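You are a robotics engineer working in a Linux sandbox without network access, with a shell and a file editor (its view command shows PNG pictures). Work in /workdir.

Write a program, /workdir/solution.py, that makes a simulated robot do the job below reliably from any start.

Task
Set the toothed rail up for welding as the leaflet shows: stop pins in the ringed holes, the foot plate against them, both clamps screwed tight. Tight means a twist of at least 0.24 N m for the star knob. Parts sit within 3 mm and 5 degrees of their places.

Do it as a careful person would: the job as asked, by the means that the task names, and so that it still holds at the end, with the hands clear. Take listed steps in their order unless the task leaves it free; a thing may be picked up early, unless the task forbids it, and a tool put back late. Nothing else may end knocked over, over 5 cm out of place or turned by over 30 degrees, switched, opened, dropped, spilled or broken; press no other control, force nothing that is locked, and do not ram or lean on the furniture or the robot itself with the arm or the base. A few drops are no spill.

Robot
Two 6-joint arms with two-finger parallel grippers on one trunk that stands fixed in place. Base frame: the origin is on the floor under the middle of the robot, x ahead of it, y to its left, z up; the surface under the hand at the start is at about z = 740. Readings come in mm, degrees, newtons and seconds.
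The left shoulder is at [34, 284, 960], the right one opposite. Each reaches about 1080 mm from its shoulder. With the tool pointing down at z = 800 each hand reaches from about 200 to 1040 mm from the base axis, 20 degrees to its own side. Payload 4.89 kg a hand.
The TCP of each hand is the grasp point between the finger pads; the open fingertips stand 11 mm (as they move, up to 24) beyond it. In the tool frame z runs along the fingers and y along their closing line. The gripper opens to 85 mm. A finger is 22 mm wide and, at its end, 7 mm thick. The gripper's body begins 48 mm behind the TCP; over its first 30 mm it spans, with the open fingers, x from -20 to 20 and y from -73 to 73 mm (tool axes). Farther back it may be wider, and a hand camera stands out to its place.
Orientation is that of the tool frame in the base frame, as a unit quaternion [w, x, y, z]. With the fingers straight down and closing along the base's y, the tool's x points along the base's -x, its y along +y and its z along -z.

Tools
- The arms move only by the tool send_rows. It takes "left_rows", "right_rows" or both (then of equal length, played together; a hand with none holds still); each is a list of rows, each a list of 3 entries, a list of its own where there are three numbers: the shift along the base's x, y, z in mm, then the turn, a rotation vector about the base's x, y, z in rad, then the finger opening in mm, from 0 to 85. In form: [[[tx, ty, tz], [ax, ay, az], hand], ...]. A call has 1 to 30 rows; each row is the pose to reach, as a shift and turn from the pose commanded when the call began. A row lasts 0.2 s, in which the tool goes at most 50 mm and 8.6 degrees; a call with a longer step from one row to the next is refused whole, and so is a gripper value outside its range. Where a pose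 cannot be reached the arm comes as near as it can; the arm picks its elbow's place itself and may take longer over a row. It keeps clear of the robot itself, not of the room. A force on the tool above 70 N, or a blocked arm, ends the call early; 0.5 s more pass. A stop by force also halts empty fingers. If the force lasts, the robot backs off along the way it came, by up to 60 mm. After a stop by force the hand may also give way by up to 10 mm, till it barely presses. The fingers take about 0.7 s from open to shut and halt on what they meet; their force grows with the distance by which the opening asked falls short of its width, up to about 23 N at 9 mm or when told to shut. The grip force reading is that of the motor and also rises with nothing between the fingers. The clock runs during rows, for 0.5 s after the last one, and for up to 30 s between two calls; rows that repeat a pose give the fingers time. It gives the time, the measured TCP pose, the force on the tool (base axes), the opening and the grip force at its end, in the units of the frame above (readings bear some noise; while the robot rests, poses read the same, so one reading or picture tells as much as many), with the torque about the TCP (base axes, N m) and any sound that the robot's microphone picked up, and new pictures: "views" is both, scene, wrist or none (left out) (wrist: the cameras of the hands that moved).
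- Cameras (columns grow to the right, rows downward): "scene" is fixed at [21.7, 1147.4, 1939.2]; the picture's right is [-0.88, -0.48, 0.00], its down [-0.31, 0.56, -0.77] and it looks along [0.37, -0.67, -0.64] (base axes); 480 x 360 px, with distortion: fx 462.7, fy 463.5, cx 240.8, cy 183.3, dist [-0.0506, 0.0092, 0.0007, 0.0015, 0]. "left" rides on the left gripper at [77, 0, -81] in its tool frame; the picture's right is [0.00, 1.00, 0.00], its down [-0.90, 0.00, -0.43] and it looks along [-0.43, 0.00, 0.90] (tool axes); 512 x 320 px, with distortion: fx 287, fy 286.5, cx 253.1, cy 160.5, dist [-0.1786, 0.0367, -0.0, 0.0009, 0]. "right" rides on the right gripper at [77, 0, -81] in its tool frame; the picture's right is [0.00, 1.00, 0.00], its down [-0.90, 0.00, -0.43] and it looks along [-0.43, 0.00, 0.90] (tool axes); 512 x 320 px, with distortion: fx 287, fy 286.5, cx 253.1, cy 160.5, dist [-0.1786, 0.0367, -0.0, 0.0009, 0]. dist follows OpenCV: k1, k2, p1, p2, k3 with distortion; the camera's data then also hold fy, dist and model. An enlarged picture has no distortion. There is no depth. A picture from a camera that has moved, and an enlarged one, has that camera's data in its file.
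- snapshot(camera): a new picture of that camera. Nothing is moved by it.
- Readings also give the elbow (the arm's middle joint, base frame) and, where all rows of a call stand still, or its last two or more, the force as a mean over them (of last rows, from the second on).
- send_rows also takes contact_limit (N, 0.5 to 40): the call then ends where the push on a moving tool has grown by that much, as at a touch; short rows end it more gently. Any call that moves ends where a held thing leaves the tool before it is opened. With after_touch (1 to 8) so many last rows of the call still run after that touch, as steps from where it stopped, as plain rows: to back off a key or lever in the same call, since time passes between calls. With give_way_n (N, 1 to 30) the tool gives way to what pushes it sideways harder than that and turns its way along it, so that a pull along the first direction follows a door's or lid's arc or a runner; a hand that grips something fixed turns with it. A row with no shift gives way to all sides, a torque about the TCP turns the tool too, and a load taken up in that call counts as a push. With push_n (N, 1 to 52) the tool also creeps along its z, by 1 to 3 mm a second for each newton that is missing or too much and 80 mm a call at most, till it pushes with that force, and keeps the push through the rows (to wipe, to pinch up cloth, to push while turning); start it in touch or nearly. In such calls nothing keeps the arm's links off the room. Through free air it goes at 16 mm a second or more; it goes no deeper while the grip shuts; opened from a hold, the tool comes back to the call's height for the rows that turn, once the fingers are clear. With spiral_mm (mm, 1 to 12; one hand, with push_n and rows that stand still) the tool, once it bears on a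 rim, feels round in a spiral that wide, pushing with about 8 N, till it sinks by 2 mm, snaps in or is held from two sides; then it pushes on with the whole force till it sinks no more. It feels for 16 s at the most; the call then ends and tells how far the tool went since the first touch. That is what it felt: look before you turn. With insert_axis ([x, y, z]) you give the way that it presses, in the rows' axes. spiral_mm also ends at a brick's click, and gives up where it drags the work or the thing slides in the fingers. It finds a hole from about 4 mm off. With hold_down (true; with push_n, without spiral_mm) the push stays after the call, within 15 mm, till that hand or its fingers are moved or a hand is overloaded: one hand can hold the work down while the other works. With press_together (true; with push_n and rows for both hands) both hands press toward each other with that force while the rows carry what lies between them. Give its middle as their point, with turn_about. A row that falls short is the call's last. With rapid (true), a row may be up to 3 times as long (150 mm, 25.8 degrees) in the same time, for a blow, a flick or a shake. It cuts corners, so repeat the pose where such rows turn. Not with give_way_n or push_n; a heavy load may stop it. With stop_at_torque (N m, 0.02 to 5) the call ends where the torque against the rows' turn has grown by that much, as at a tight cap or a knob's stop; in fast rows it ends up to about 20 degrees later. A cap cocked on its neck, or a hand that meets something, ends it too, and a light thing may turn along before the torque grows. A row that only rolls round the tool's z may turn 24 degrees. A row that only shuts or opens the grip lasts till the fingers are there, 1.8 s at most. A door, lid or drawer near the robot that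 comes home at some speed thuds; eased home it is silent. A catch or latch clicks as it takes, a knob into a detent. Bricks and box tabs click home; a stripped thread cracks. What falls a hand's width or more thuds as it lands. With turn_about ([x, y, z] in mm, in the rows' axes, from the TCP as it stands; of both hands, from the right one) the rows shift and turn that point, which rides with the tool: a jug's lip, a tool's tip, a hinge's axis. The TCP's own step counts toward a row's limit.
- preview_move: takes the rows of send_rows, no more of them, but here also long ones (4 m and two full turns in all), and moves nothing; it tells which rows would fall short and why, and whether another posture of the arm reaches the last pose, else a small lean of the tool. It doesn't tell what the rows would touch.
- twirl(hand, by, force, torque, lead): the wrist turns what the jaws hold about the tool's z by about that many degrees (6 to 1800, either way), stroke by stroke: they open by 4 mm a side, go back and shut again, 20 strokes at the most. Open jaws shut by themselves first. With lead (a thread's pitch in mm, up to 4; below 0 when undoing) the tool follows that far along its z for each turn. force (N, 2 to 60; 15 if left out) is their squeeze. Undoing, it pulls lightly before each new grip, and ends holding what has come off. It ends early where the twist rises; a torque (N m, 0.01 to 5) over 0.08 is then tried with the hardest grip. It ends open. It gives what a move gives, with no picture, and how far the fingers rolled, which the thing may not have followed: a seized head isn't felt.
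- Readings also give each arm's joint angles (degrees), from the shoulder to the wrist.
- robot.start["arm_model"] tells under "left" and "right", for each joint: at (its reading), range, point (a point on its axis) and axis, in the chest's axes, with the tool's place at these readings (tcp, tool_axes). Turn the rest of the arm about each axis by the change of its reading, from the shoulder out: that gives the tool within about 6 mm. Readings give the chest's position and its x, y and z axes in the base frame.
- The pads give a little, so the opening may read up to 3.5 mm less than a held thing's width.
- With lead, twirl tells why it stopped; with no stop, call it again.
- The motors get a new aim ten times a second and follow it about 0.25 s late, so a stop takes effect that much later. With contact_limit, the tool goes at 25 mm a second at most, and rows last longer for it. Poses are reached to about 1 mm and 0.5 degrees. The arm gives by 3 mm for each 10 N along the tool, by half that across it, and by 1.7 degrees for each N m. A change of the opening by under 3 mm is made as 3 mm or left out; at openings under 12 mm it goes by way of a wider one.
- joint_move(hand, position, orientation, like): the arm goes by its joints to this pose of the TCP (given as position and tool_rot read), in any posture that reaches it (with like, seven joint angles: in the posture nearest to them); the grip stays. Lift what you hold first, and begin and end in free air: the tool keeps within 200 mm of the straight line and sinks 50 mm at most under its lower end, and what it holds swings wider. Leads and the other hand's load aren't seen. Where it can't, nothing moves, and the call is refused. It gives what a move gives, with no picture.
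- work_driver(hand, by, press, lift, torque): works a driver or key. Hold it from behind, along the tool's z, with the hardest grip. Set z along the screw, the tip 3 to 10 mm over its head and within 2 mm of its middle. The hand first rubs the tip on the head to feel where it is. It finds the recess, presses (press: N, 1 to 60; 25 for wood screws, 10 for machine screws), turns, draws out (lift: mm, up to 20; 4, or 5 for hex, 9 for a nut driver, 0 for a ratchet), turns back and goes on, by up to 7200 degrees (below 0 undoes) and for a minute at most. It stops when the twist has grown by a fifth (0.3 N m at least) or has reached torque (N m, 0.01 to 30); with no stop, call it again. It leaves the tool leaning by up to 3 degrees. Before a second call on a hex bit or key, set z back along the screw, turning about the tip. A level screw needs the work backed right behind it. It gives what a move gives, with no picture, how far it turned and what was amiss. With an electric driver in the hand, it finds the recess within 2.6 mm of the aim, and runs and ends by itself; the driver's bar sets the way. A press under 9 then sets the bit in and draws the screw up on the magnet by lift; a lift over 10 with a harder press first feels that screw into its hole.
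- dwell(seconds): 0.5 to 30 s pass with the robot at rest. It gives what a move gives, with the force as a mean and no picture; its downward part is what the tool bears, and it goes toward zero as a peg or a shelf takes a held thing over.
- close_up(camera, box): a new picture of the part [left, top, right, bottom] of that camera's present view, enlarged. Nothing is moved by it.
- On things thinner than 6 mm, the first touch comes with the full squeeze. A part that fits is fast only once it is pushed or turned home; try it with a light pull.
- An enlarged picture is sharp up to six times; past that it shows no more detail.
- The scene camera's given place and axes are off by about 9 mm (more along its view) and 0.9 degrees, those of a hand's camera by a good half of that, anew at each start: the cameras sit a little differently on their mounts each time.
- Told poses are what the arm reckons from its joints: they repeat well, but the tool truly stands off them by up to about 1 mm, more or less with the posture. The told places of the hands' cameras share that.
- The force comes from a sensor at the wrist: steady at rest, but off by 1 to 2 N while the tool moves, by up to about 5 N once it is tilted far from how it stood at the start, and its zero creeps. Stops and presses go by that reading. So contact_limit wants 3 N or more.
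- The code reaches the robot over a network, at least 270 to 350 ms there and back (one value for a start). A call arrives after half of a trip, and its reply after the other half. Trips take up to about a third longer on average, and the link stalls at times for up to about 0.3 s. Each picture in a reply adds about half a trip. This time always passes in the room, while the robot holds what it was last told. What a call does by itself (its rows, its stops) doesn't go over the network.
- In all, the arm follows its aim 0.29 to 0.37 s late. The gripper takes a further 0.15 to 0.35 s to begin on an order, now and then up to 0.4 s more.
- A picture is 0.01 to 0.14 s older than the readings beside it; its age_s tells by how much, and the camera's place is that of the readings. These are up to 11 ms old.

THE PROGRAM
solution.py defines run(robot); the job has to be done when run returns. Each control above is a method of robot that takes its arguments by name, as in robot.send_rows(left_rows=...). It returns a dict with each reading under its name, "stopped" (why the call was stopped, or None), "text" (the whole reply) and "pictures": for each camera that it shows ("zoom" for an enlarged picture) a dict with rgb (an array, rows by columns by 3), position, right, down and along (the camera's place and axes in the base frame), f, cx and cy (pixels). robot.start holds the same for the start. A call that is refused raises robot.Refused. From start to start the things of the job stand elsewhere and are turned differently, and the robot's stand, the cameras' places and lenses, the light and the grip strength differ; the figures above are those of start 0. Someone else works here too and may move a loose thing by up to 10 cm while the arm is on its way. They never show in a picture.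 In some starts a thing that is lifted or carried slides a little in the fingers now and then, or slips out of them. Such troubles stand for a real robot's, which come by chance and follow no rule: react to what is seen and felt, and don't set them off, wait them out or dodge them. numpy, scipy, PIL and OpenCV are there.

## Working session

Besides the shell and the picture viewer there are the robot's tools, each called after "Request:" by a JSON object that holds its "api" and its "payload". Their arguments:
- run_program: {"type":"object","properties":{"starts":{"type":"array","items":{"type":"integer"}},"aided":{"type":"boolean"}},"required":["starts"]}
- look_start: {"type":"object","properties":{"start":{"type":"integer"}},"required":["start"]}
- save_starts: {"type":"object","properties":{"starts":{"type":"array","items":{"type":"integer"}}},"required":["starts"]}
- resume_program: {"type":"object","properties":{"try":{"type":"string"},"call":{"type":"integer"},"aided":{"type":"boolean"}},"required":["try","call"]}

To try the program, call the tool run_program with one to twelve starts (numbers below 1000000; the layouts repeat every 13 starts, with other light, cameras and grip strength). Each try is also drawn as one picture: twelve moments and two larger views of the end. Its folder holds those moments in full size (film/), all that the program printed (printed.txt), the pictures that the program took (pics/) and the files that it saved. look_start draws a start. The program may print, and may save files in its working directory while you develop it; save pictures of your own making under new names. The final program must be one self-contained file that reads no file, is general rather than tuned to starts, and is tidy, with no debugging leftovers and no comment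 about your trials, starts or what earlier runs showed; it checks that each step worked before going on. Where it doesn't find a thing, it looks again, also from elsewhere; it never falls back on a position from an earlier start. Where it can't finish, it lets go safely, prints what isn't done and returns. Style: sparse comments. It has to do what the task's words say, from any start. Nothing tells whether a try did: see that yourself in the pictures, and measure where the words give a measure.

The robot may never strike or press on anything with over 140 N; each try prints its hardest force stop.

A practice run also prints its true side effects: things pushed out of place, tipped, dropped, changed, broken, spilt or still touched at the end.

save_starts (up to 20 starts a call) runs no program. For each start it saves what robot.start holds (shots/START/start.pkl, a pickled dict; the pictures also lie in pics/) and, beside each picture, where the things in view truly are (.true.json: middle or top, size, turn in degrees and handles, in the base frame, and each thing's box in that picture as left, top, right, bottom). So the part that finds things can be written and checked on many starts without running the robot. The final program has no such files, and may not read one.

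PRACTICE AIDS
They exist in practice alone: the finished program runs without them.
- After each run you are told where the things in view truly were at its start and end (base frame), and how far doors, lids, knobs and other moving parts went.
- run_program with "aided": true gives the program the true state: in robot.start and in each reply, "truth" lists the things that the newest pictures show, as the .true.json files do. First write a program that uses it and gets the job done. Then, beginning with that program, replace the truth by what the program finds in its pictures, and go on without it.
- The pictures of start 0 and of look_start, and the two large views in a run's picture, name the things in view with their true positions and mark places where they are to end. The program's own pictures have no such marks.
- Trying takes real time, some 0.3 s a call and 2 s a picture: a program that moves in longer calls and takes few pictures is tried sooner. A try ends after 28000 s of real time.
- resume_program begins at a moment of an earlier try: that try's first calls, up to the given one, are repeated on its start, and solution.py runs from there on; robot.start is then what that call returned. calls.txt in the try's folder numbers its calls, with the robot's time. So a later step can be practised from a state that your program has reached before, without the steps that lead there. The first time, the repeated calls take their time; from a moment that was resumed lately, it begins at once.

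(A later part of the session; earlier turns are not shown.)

Request:
{"api": "run_program", "payload": {"starts": [74,75,76,77,78,79,80,81,82,83]}}

```text
start 74: the program ran to its end; ended at 1387 s after 812 calls; force stops 0; side effects: none; picture: runs/030_start74/film.png
truly, at the start (base frame, mm): stop pin middle [642.0, -268.0, 752.0], turned -90.0 degrees; stop pin middle [793.0, -326.0, 759.0], turned -149.0 degrees; stop pin middle [847.0, -400.0, 759.0], turned -111.0 degrees; slotted foot plate middle [571.0, 201.0, 756.0], turned -76.0 degrees; toothed plate middle [753.0, 270.0, 776.0], turned -70.0 degrees; notched rib middle [666.0, 324.0, 767.0], turned -70.0 degrees; notched rib middle [693.0, 246.0, 767.0], turned -70.0 degrees; round-topped end plate middle [721.0, 169.0, 781.0], turned -70.0 degrees; strap clamp middle [551.0, -260.0, 747.0], turned -30.0 degrees; strap clamp middle [575.0, -405.0, 747.0], turned 72.0 degrees; star knob middle [561.0, -565.0, 752.0], turned 137.0 degrees; star knob middle [477.0, -379.0, 752.0], turned -9.0 degrees; plate rest middle [571.0, 204.0, 746.0], turned -76.0 degrees; batten middle [640.0, -335.0, 744.0], turned -90.0 degrees; pin block middle [712.0, -341.0, 751.0], turned -91.0 degrees; plate holder middle [723.0, 257.0, 751.0], turned -70.0 degrees
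truly, at the end (base frame, mm): stop pin middle [668.0, -105.0, 782.0], turned -93.0 degrees; stop pin middle [618.0, 45.0, 782.0], turned -145.0 degrees; stop pin middle [668.0, -5.0, 782.0], turned -111.0 degrees; slotted foot plate middle [631.0, -66.0, 781.0], turned -90.0 degrees; toothed plate middle [631.0, -60.0, 808.0], turned -90.0 degrees; notched rib middle [631.0, -89.0, 806.0], turned -180.0 degrees; notched rib middle [631.0, -19.0, 806.0], turned -179.0 degrees; round-topped end plate middle [632.0, -156.0, 813.0], turned -180.0 degrees; strap clamp middle [589.0, 21.0, 787.0], turned -90.0 degrees; strap clamp middle [589.0, -130.0, 787.0], turned -90.0 degrees; star knob middle [588.0, -130.0, 809.0], turned 131.0 degrees; star knob middle [588.0, 20.0, 809.0], turned -48.0 degrees; batten middle [640.0, -335.0, 744.0], turned -90.0 degrees; pin block middle [712.0, -341.0, 751.0], turned -91.0 degrees; plate rest middle [571.0, 204.0, 746.0], turned -76.0 degrees; plate holder middle [724.0, 257.0, 751.0], turned -70.0 degrees

start 75: the program ran to its end; ended at 1417 s after 778 calls; force stops 0; side effects: none; picture: runs/030_start75/film.png
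truly, at the start (base frame, mm): stop pin middle [606.0, -247.0, 759.0], turned 8.0 degrees; stop pin middle [802.0, -372.0, 752.0], turned -112.0 degrees; stop pin middle [584.0, -569.0, 759.0], turned 51.0 degrees; slotted foot plate middle [517.0, 244.0, 756.0], turned -99.0 degrees; toothed plate middle [727.0, 184.0, 776.0], turned -100.0 degrees; notched rib middle [678.0, 274.0, 767.0], turned -100.0 degrees; notched rib middle [664.0, 194.0, 767.0], turned -100.0 degrees; round-topped end plate middle [650.0, 113.0, 781.0], turned -100.0 degrees; strap clamp middle [493.0, -316.0, 747.0], turned -26.0 degrees; strap clamp middle [552.0, -357.0, 747.0], turned 0.0 degrees; star knob middle [493.0, -403.0, 752.0], turned 149.0 degrees; star knob middle [485.0, -476.0, 752.0], turned 69.0 degrees; plate holder middle [696.0, 188.0, 751.0], turned -100.0 degrees; plate rest middle [518.0, 246.0, 746.0], turned -99.0 degrees; batten middle [590.0, -335.0, 744.0], turned -90.0 degrees; pin block middle [729.0, -345.0, 751.0], turned -108.0 degrees
truly, at the end (base frame, mm): stop pin middle [568.0, 45.0, 782.0], turned -78.0 degrees; stop pin middle [618.0, -5.0, 782.0], turned 138.0 degrees; stop pin middle [618.0, -105.0, 782.0], turned 52.0 degrees; slotted foot plate middle [581.0, -66.0, 781.0], turned -90.0 degrees; toothed plate middle [581.0, -60.0, 808.0], turned -90.0 degrees; notched rib middle [581.0, -89.0, 806.0], turned -180.0 degrees; notched rib middle [581.0, -19.0, 806.0], turned -180.0 degrees; round-topped end plate middle [582.0, -156.0, 813.0], turned -180.0 degrees; strap clamp middle [540.0, 20.0, 787.0], turned -90.0 degrees; strap clamp middle [540.0, -131.0, 787.0], turned -90.0 degrees; star knob middle [538.0, 20.0, 809.0], turned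 131.0 degrees; star knob middle [538.0, -130.0, 809.0], turned 72.0 degrees; batten middle [590.0, -335.0, 744.0], turned -90.0 degrees; plate rest middle [518.0, 246.0, 746.0], turned -99.0 degrees; pin block middle [729.0, -345.0, 751.0], turned -108.0 degrees

start 76: the program ran to its end; ended at 1364 s after 752 calls; force stops 0; side effects: none; picture: runs/030_start76/film.png
truly, at the start (base frame, mm): stop pin middle [772.0, -136.0, 759.0], turned -27.0 degrees; stop pin middle [598.0, -372.0, 759.0], turned 48.0 degrees; stop pin middle [718.0, -503.0, 759.0], turned -31.0 degrees; slotted foot plate middle [506.0, 185.0, 756.0], turned -88.0 degrees; toothed plate middle [746.0, 296.0, 776.0], turned -91.0 degrees; notched rib middle [683.0, 378.0, 767.0], turned -91.0 degrees; notched rib middle [682.0, 296.0, 767.0], turned -91.0 degrees; round-topped end plate middle [680.0, 214.0, 781.0], turned -91.0 degrees; strap clamp middle [576.0, -235.0, 747.0], turned -104.0 degrees; strap clamp middle [518.0, -364.0, 747.0], turned 70.0 degrees; star knob middle [828.0, -377.0, 752.0], turned -65.0 degrees; star knob middle [680.0, -428.0, 752.0], turned 101.0 degrees; batten middle [640.0, -285.0, 744.0], turned -90.0 degrees; plate holder middle [714.0, 296.0, 751.0], turned -91.0 degrees; pin block middle [738.0, -320.0, 751.0], turned -90.0 degrees; plate rest middle [506.0, 187.0, 746.0], turned -88.0 degrees
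truly, at the end (base frame, mm): stop pin middle [618.0, 95.0, 782.0], turned -26.0 degrees; stop pin middle [668.0, 45.0, 782.0], turned 49.0 degrees; stop pin middle [668.0, -55.0, 782.0], turned -33.0 degrees; slotted foot plate middle [631.0, -17.0, 781.0], turned -90.0 degrees; toothed plate middle [632.0, -10.0, 808.0], turned -90.0 degrees; notched rib middle [632.0, -39.0, 806.0], turned -180.0 degrees; notched rib middle [632.0, 31.0, 806.0], turned -179.0 degrees; round-topped end plate middle [632.0, -107.0, 813.0], turned -179.0 degrees; strap clamp middle [590.0, 71.0, 787.0], turned -90.0 degrees; strap clamp middle [589.0, -79.0, 787.0], turned -90.0 degrees; star knob middle [588.0, -80.0, 809.0], turned -169.0 degrees; star knob middle [588.0, 70.0, 809.0], turned 70.0 degrees; batten middle [640.0, -285.0, 744.0], turned -90.0 degrees; plate rest middle [506.0, 187.0, 746.0], turned -88.0 degrees; plate holder middle [714.0, 296.0, 751.0], turned -91.0 degrees; pin block middle [738.0, -320.0, 751.0], turned -90.0 degrees

start 77: the program ran to its end; ended at 1415 s after 766 calls; force stops 0; side effects: none; picture: runs/030_start77/film.png
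truly, at the start (base frame, mm): stop pin middle [880.0, -213.0, 759.0], turned 107.0 degrees; stop pin middle [887.0, -372.0, 759.0], turned -41.0 degrees; stop pin middle [755.0, -491.0, 759.0], turned -124.0 degrees; slotted foot plate middle [614.0, 218.0, 756.0], turned -72.0 degrees; toothed plate middle [792.0, 208.0, 776.0], turned -93.0 degrees; notched rib middle [732.0, 291.0, 767.0], turned -93.0 degrees; notched rib middle [728.0, 209.0, 767.0], turned -93.0 degrees; round-topped end plate middle [724.0, 127.0, 781.0], turned -93.0 degrees; strap clamp middle [689.0, -294.0, 747.0], turned -10.0 degrees; strap clamp middle [618.0, -351.0, 747.0], turned -156.0 degrees; star knob middle [567.0, -146.0, 752.0], turned -113.0 degrees; star knob middle [545.0, -341.0, 752.0], turned -20.0 degrees; plate rest middle [613.0, 220.0, 746.0], turned -72.0 degrees; batten middle [740.0, -335.0, 744.0], turned -90.0 degrees; pin block middle [838.0, -370.0, 751.0], turned -90.0 degrees; plate holder middle [760.0, 208.0, 751.0], turned -93.0 degrees
truly, at the end (base frame, mm): stop pin middle [718.0, 46.0, 782.0], turned 106.0 degrees; stop pin middle [768.0, -5.0, 782.0], turned -39.0 degrees; stop pin middle [768.0, -105.0, 782.0], turned -124.0 degrees; slotted foot plate middle [732.0, -66.0, 781.0], turned -90.0 degrees; toothed plate middle [732.0, -60.0, 808.0], turned -90.0 degrees; notched rib middle [731.0, -89.0, 806.0], turned -180.0 degrees; notched rib middle [732.0, -19.0, 806.0], turned -180.0 degrees; round-topped end plate middle [732.0, -156.0, 813.0], turned -180.0 degrees; strap clamp middle [689.0, 19.0, 787.0], turned -90.0 degrees; strap clamp middle [690.0, -130.0, 787.0], turned -90.0 degrees; star knob middle [688.0, 20.0, 809.0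], turned -108.0 degrees; star knob middle [688.0, -130.0, 809.0], turned -48.0 degrees; plate rest middle [613.0, 220.0, 746.0], turned -72.0 degrees; batten middle [740.0, -335.0, 744.0], turned -90.0 degrees

start 78: the program ran to its end; ended at 1601 s after 861 calls; force stops 0; side effects: none; picture: runs/030_start78/film.png
truly, at the start (base frame, mm): stop pin middle [904.0, -169.0, 752.0], turned -58.0 degrees; stop pin middle [877.0, -308.0, 752.0], turned -109.0 degrees; stop pin middle [988.0, -354.0, 759.0], turned -92.0 degrees; slotted foot plate middle [631.0, 235.0, 756.0], turned -84.0 degrees; toothed plate middle [778.0, 235.0, 776.0], turned -95.0 degrees; notched rib middle [721.0, 320.0, 767.0], turned -95.0 degrees; notched rib middle [714.0, 239.0, 767.0], turned -95.0 degrees; round-topped end plate middle [707.0, 157.0, 781.0], turned -95.0 degrees; strap clamp middle [590.0, -102.0, 747.0], turned -83.0 degrees; strap clamp middle [686.0, -359.0, 750.0], turned -92.0 degrees; star knob middle [579.0, -204.0, 752.0], turned 53.0 degrees; star knob middle [654.0, -305.0, 752.0], turned -37.0 degrees; plate rest middle [631.0, 238.0, 746.0], turned -84.0 degrees; plate holder middle [746.0, 236.0, 751.0], turned -95.0 degrees; batten middle [708.0, -330.0, 744.0], turned -92.0 degrees
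truly, at the end (base frame, mm): stop pin middle [768.0, -55.0, 782.0], turned 110.0 degrees; stop pin middle [768.0, 45.0, 782.0], turned 42.0 degrees; stop pin middle [718.0, 95.0, 782.0], turned -88.0 degrees; slotted foot plate middle [731.0, -17.0, 781.0], turned -90.0 degrees; toothed plate middle [731.0, -10.0, 808.0], turned -90.0 degrees; notched rib middle [731.0, -40.0, 806.0], turned -179.0 degrees; notched rib middle [731.0, 30.0, 806.0], turned 180.0 degrees; round-topped end plate middle [732.0, -107.0, 813.0], turned -180.0 degrees; strap clamp middle [688.0, 69.0, 787.0], turned -89.0 degrees; strap clamp middle [690.0, -81.0, 787.0], turned -90.0 degrees; star knob middle [688.0, 70.0, 809.0], turned 10.0 degrees; star knob middle [688.0, -80.0, 809.0], turned -56.0 degrees; batten middle [708.0, -330.0, 744.0], turned -92.0 degrees; plate rest middle [631.0, 238.0, 746.0], turned -84.0 degrees
rib 2: it slipped out of the fingers; trying again.

start 79: the program ran to its end; ended at 1368 s after 747 calls; force stops 0; side effects: none; picture: runs/030_start79/film.png
truly, at the start (base frame, mm): stop pin middle [760.0, -160.0, 759.0], turned 12.0 degrees; stop pin middle [795.0, -245.0, 759.0], turned 11.0 degrees; stop pin middle [505.0, -311.0, 759.0], turned -101.0 degrees; slotted foot plate middle [483.0, 370.0, 756.0], turned -101.0 degrees; toothed plate middle [680.0, 350.0, 776.0], turned -68.0 degrees; notched rib middle [591.0, 400.0, 767.0], turned -68.0 degrees; notched rib middle [621.0, 324.0, 767.0], turned -68.0 degrees; round-topped end plate middle [652.0, 248.0, 781.0], turned -68.0 degrees; strap clamp middle [615.0, -188.0, 750.0], turned -96.0 degrees; strap clamp middle [509.0, -192.0, 747.0], turned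 -179.0 degrees; star knob middle [420.0, -233.0, 752.0], turned 131.0 degrees; star knob middle [600.0, -343.0, 752.0], turned 130.0 degrees; batten middle [632.0, -220.0, 744.0], turned -96.0 degrees; plate rest middle [483.0, 372.0, 746.0], turned -101.0 degrees; plate holder middle [651.0, 336.0, 751.0], turned -68.0 degrees; pin block middle [688.0, -270.0, 751.0], turned -90.0 degrees
truly, at the end (base frame, mm): stop pin middle [568.0, 145.0, 782.0], turned 13.0 degrees; stop pin middle [618.0, 95.0, 782.0], turned 11.0 degrees; stop pin middle [618.0, -5.0, 782.0], turned -101.0 degrees; slotted foot plate middle [581.0, 34.0, 781.0], turned -90.0 degrees; toothed plate middle [581.0, 40.0, 808.0], turned -90.0 degrees; notched rib middle [582.0, 11.0, 806.0], turned 0.0 degrees; notched rib middle [582.0, 80.0, 806.0], turned 0.0 degrees; round-topped end plate middle [582.0, -56.0, 813.0], turned 0.0 degrees; strap clamp middle [540.0, -30.0, 787.0], turned -90.0 degrees; strap clamp middle [540.0, 120.0, 787.0], turned -90.0 degrees; star knob middle [538.0, 120.0, 809.0], turned 129.0 degrees; star knob middle [538.0, -30.0, 809.0], turned 126.0 degrees; plate rest middle [483.0, 372.0, 746.0], turned -101.0 degrees; plate holder middle [651.0, 336.0, 751.0], turned -68.0 degrees; pin block middle [688.0, -270.0, 751.0], turned -90.0 degrees; batten middle [632.0, -220.0, 744.0], turned -96.0 degrees

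start 80: the program ran to its end; ended at 1503 s after 788 calls; force stops 0; side effects: none; picture: runs/030_start80/film.png
truly, at the start (base frame, mm): stop pin middle [735.0, -172.0, 759.0], turned 45.0 degrees; stop pin middle [895.0, -279.0, 759.0], turned -129.0 degrees; stop pin middle [663.0, -385.0, 759.0], turned -77.0 degrees; slotted foot plate middle [540.0, 311.0, 756.0], turned -101.0 degrees; toothed plate middle [740.0, 377.0, 776.0], turned -84.0 degrees; notched rib middle [667.0, 450.0, 767.0], turned -84.0 degrees; notched rib middle [676.0, 368.0, 767.0], turned -84.0 degrees; round-topped end plate middle [685.0, 287.0, 781.0], turned -84.0 degrees; strap clamp middle [590.0, -164.0, 747.0], turned 17.0 degrees; strap clamp middle [557.0, -260.0, 747.0], turned 109.0 degrees; star knob middle [953.0, -332.0, 752.0], turned 153.0 degrees; star knob middle [588.0, -394.0, 752.0], turned 1.0 degrees; batten middle [690.0, -235.0, 744.0], turned -90.0 degrees; plate rest middle [540.0, 313.0, 746.0], turned -101.0 degrees; pin block middle [788.0, -270.0, 751.0], turned -90.0 degrees; plate holder middle [708.0, 372.0, 751.0], turned -84.0 degrees
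truly, at the end (base frame, mm): stop pin middle [668.0, 145.0, 782.0], turned -169.0 degrees; stop pin middle [718.0, 95.0, 782.0], turned -128.0 degrees; stop pin middle [718.0, -5.0, 782.0], turned -78.0 degrees; slotted foot plate middle [681.0, 34.0, 781.0], turned -90.0 degrees; toothed plate middle [681.0, 40.0, 808.0], turned -90.0 degrees; notched rib middle [681.0, 11.0, 806.0], turned 0.0 degrees; notched rib middle [681.0, 81.0, 806.0], turned 0.0 degrees; round-topped end plate middle [681.0, -56.0, 813.0], turned -180.0 degrees; strap clamp middle [639.0, 120.0, 787.0], turned -90.0 degrees; strap clamp middle [639.0, -30.0, 787.0], turned -90.0 degrees; star knob middle [638.0, -30.0, 809.0], turned 130.0 degrees; star knob middle [638.0, 120.0, 809.0], turned 15.0 degrees; plate rest middle [540.0, 313.0, 746.0], turned -101.0 degrees; plate holder middle [708.0, 372.0, 751.0], turned -84.0 degrees; batten middle [690.0, -235.0, 744.0], turned -90.0 degrees
stop pin 1: it has been moved; trying again.

start 81: the program ran to its end; ended at 1343 s after 744 calls; force stops 0; side effects: none; picture: runs/030_start81/film.png
truly, at the start (base frame, mm): stop pin middle [672.0, -362.0, 759.0], turned 145.0 degrees; stop pin middle [851.0, -374.0, 759.0], turned -15.0 degrees; stop pin middle [710.0, -573.0, 759.0], turned 59.0 degrees; slotted foot plate middle [486.0, 188.0, 756.0], turned -77.0 degrees; toothed plate middle [707.0, 265.0, 776.0], turned -101.0 degrees; notched rib middle [660.0, 356.0, 767.0], turned -101.0 degrees; notched rib middle [644.0, 276.0, 767.0], turned -101.0 degrees; round-topped end plate middle [629.0, 195.0, 781.0], turned -101.0 degrees; strap clamp middle [572.0, -282.0, 750.0], turned -106.0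 degrees; strap clamp middle [556.0, -340.0, 750.0], turned -106.0 degrees; star knob middle [499.0, -404.0, 752.0], turned -21.0 degrees; star knob middle [497.0, -206.0, 752.0], turned 160.0 degrees; plate rest middle [486.0, 190.0, 746.0], turned -77.0 degrees; batten middle [584.0, -317.0, 744.0], turned -106.0 degrees; pin block middle [738.0, -370.0, 751.0], turned -90.0 degrees; plate holder middle [675.0, 270.0, 751.0], turned -101.0 degrees
truly, at the end (base frame, mm): stop pin middle [618.0, 46.0, 782.0], turned 146.0 degrees; stop pin middle [668.0, -5.0, 782.0], turned -16.0 degrees; stop pin middle [668.0, -105.0, 782.0], turned 58.0 degrees; slotted foot plate middle [632.0, -66.0, 781.0], turned -90.0 degrees; toothed plate middle [632.0, -59.0, 808.0], turned -90.0 degrees; notched rib middle [632.0, -89.0, 806.0], turned 0.0 degrees; notched rib middle [632.0, -19.0, 806.0], turned 0.0 degrees; round-topped end plate middle [632.0, -156.0, 813.0], turned 0.0 degrees; strap clamp middle [589.0, 20.0, 787.0], turned -90.0 degrees; strap clamp middle [588.0, -130.0, 787.0], turned -90.0 degrees; star knob middle [588.0, -130.0, 809.0], turned -58.0 degrees; star knob middle [588.0, 20.0, 809.0], turned 122.0 degrees; batten middle [584.0, -317.0, 744.0], turned -106.0 degrees; pin block middle [738.0, -370.0, 751.0], turned -90.0 degrees; plate rest middle [486.0, 190.0, 746.0], turned -77.0 degrees; plate holder middle [676.0, 270.0, 751.0], turned -101.0 degrees

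start 82: the program ran to its end; ended at 1423 s after 816 calls; force stops 0; side effects: none; picture: runs/030_start82/film.png
truly, at the start (base frame, mm): stop pin middle [745.0, -188.0, 759.0], turned 61.0 degrees; stop pin middle [737.0, -252.0, 759.0], turned 137.0 degrees; stop pin middle [584.0, -458.0, 759.0], turned 86.0 degrees; slotted foot plate middle [464.0, 259.0, 756.0], turned -93.0 degrees; toothed plate middle [662.0, 204.0, 776.0], turned -115.0 degrees; notched rib middle [638.0, 304.0, 767.0], turned -115.0 degrees; notched rib middle [604.0, 229.0, 767.0], turned -115.0 degrees; round-topped end plate middle [569.0, 155.0, 781.0], turned -115.0 degrees; strap clamp middle [586.0, -262.0, 747.0], turned -121.0 degrees; strap clamp middle [571.0, -398.0, 750.0], turned -92.0 degrees; star knob middle [499.0, -295.0, 752.0], turned 92.0 degrees; star knob middle [756.0, -403.0, 752.0], turned -8.0 degrees; pin block middle [688.0, -370.0, 751.0], turned -90.0 degrees; batten middle [593.0, -369.0, 744.0], turned -92.0 degrees; plate holder middle [633.0, 216.0, 751.0], turned -115.0 degrees; plate rest middle [465.0, 261.0, 746.0], turned -93.0 degrees
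truly, at the end (base frame, mm): stop pin middle [568.0, 45.0, 782.0], turned 63.0 degrees; stop pin middle [618.0, -5.0, 782.0], turned 143.0 degrees; stop pin middle [618.0, -105.0, 782.0], turned 83.0 degrees; slotted foot plate middle [581.0, -67.0, 781.0], turned -90.0 degrees; toothed plate middle [582.0, -60.0, 808.0], turned -90.0 degrees; notched rib middle [582.0, -90.0, 806.0], turned -180.0 degrees; notched rib middle [581.0, -20.0, 806.0], turned -180.0 degrees; round-topped end plate middle [582.0, -157.0, 813.0], turned -180.0 degrees; strap clamp middle [539.0, 21.0, 787.0], turned -90.0 degrees; strap clamp middle [539.0, -130.0, 787.0], turned -90.0 degrees; star knob middle [538.0, 20.0, 809.0], turned 68.0 degrees; star knob middle [538.0, -130.0, 809.0], turned -47.0 degrees; batten middle [593.0, -369.0, 744.0], turned -92.0 degrees; plate rest middle [465.0, 261.0, 746.0], turned -93.0 degrees; pin block middle [688.0, -370.0, 751.0], turned -90.0 degrees; plate holder middle [633.0, 216.0, 751.0], turned -115.0 degrees
stop pin 3: it has been moved; trying again.
clamp 1: it slipped out of the fingers; trying again.

start 83: the program ran to its end; ended at 1492 s after 797 calls; force stops 0; side effects: none; picture: runs/030_start83/film.png
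truly, at the start (base frame, mm): stop pin middle [890.0, -62.0, 759.0], turned 108.0 degrees; stop pin middle [996.0, -117.0, 759.0], turned -94.0 degrees; stop pin middle [682.0, -307.0, 759.0], turned 62.0 degrees; slotted foot plate middle [617.0, 324.0, 756.0], turned -98.0 degrees; toothed plate middle [840.0, 350.0, 776.0], turned -62.0 degrees; notched rib middle [747.0, 392.0, 767.0], turned -62.0 degrees; notched rib middle [784.0, 319.0, 767.0], turned -62.0 degrees; round-topped end plate middle [822.0, 246.0, 781.0], turned -62.0 degrees; strap clamp middle [734.0, -112.0, 750.0], turned -103.0 degrees; strap clamp middle [721.0, -170.0, 750.0], turned -103.0 degrees; star knob middle [870.0, -363.0, 752.0], turned 49.0 degrees; star knob middle [671.0, -221.0, 752.0], turned 93.0 degrees; plate rest middle [617.0, 326.0, 746.0], turned -98.0 degrees; plate holder middle [813.0, 334.0, 751.0], turned -62.0 degrees; batten middle [748.0, -146.0, 744.0], turned -103.0 degrees; pin block middle [838.0, -220.0, 751.0], turned -90.0 degrees
truly, at the end (base frame, mm): stop pin middle [718.0, 195.0, 782.0], turned 109.0 degrees; stop pin middle [768.0, 145.0, 782.0], turned -138.0 degrees; stop pin middle [768.0, 45.0, 782.0], turned 61.0 degrees; slotted foot plate middle [731.0, 83.0, 781.0], turned -90.0 degrees; toothed plate middle [731.0, 90.0, 808.0], turned -90.0 degrees; notched rib middle [731.0, 61.0, 806.0], turned -180.0 degrees; notched rib middle [730.0, 130.0, 806.0], turned -180.0 degrees; round-topped end plate middle [732.0, -6.0, 813.0], turned -179.0 degrees; strap clamp middle [689.0, 170.0, 787.0], turned -90.0 degrees; strap clamp middle [688.0, 20.0, 787.0], turned -90.0 degrees; star knob middle [688.0, 20.0, 809.0], turned 10.0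 degrees; star knob middle [688.0, 170.0, 809.0], turned 70.0 degrees; plate rest middle [619.0, 327.0, 746.0], turned -96.0 degrees
foot plate: it slipped out of the fingers; trying again.
```

```bash
cd /workdir/runs; ls 030_start78 030_start78/film | head -40; tail -12 030_start78/calls.txt | cut -c1-250; cat 030_start*/printed.txt
```

```text
030_start78:
calls.txt
film
film.png
pics
printed.txt
solution.py

030_start78/film:
00_0s.png
01_53s.png
02_88s.png
03_156s.png
04_253s.png
05_394s.png
06_543s.png
07_751s.png
08_927s.png
09_1148s.png
10_1340s.png
11_1601s.png
850 1584.7 s send_rows
851 1585.0 s close_up
852 1585.8 s preview_move
853 1588.3 s send_rows
854 1588.7 s close_up
855 1589.3 s preview_move
856 1591.5 s send_rows
857 1591.8 s close_up
858 1592.4 s preview_move
859 1595.4 s send_rows
860 1595.7 s close_up
861 1600.9 s send_rows
rib 2: it slipped out of the fingers; trying again.
stop pin 1: it has been moved; trying again.
stop pin 3: it has been moved; trying again.
clamp 1: it slipped out of the fingers; trying again.
foot plate: it slipped out of the fingers; trying again.
```

View /workdir/runs/030_start78/film.png

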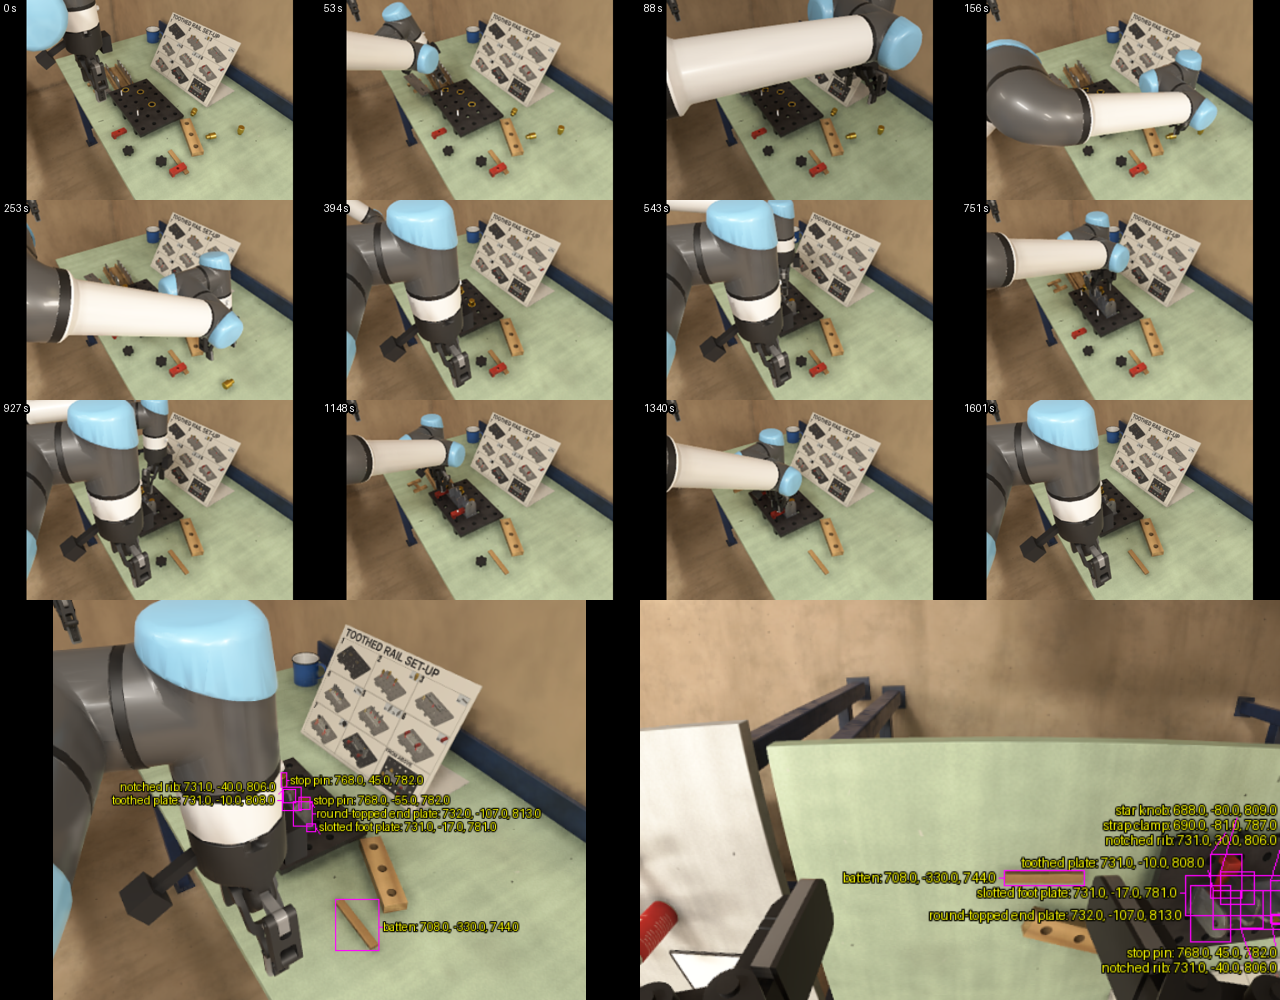

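```bash
cd /workdir/runs; python3 - <<'E'
import glob,cv2,numpy as np
ims=[]
for s in range(74,84):
    f=sorted(glob.glob(f'030_start{s}/pics/*.png'))
    im=cv2.resize(cv2.imread(f[-8]),(400,250),interpolation=cv2.INTER_AREA)
    cv2.putText(im,str(s),(4,20),0,0.7,(0,255,255),2); ims.append(im)
ims+= [np.zeros_like(ims[0])]*2
cv2.imwrite('/tmp/a.png',np.vstack([np.hstack(ims[k:k+4]) for k in (0,4,8)]))
E
```

```text
(no output)
```

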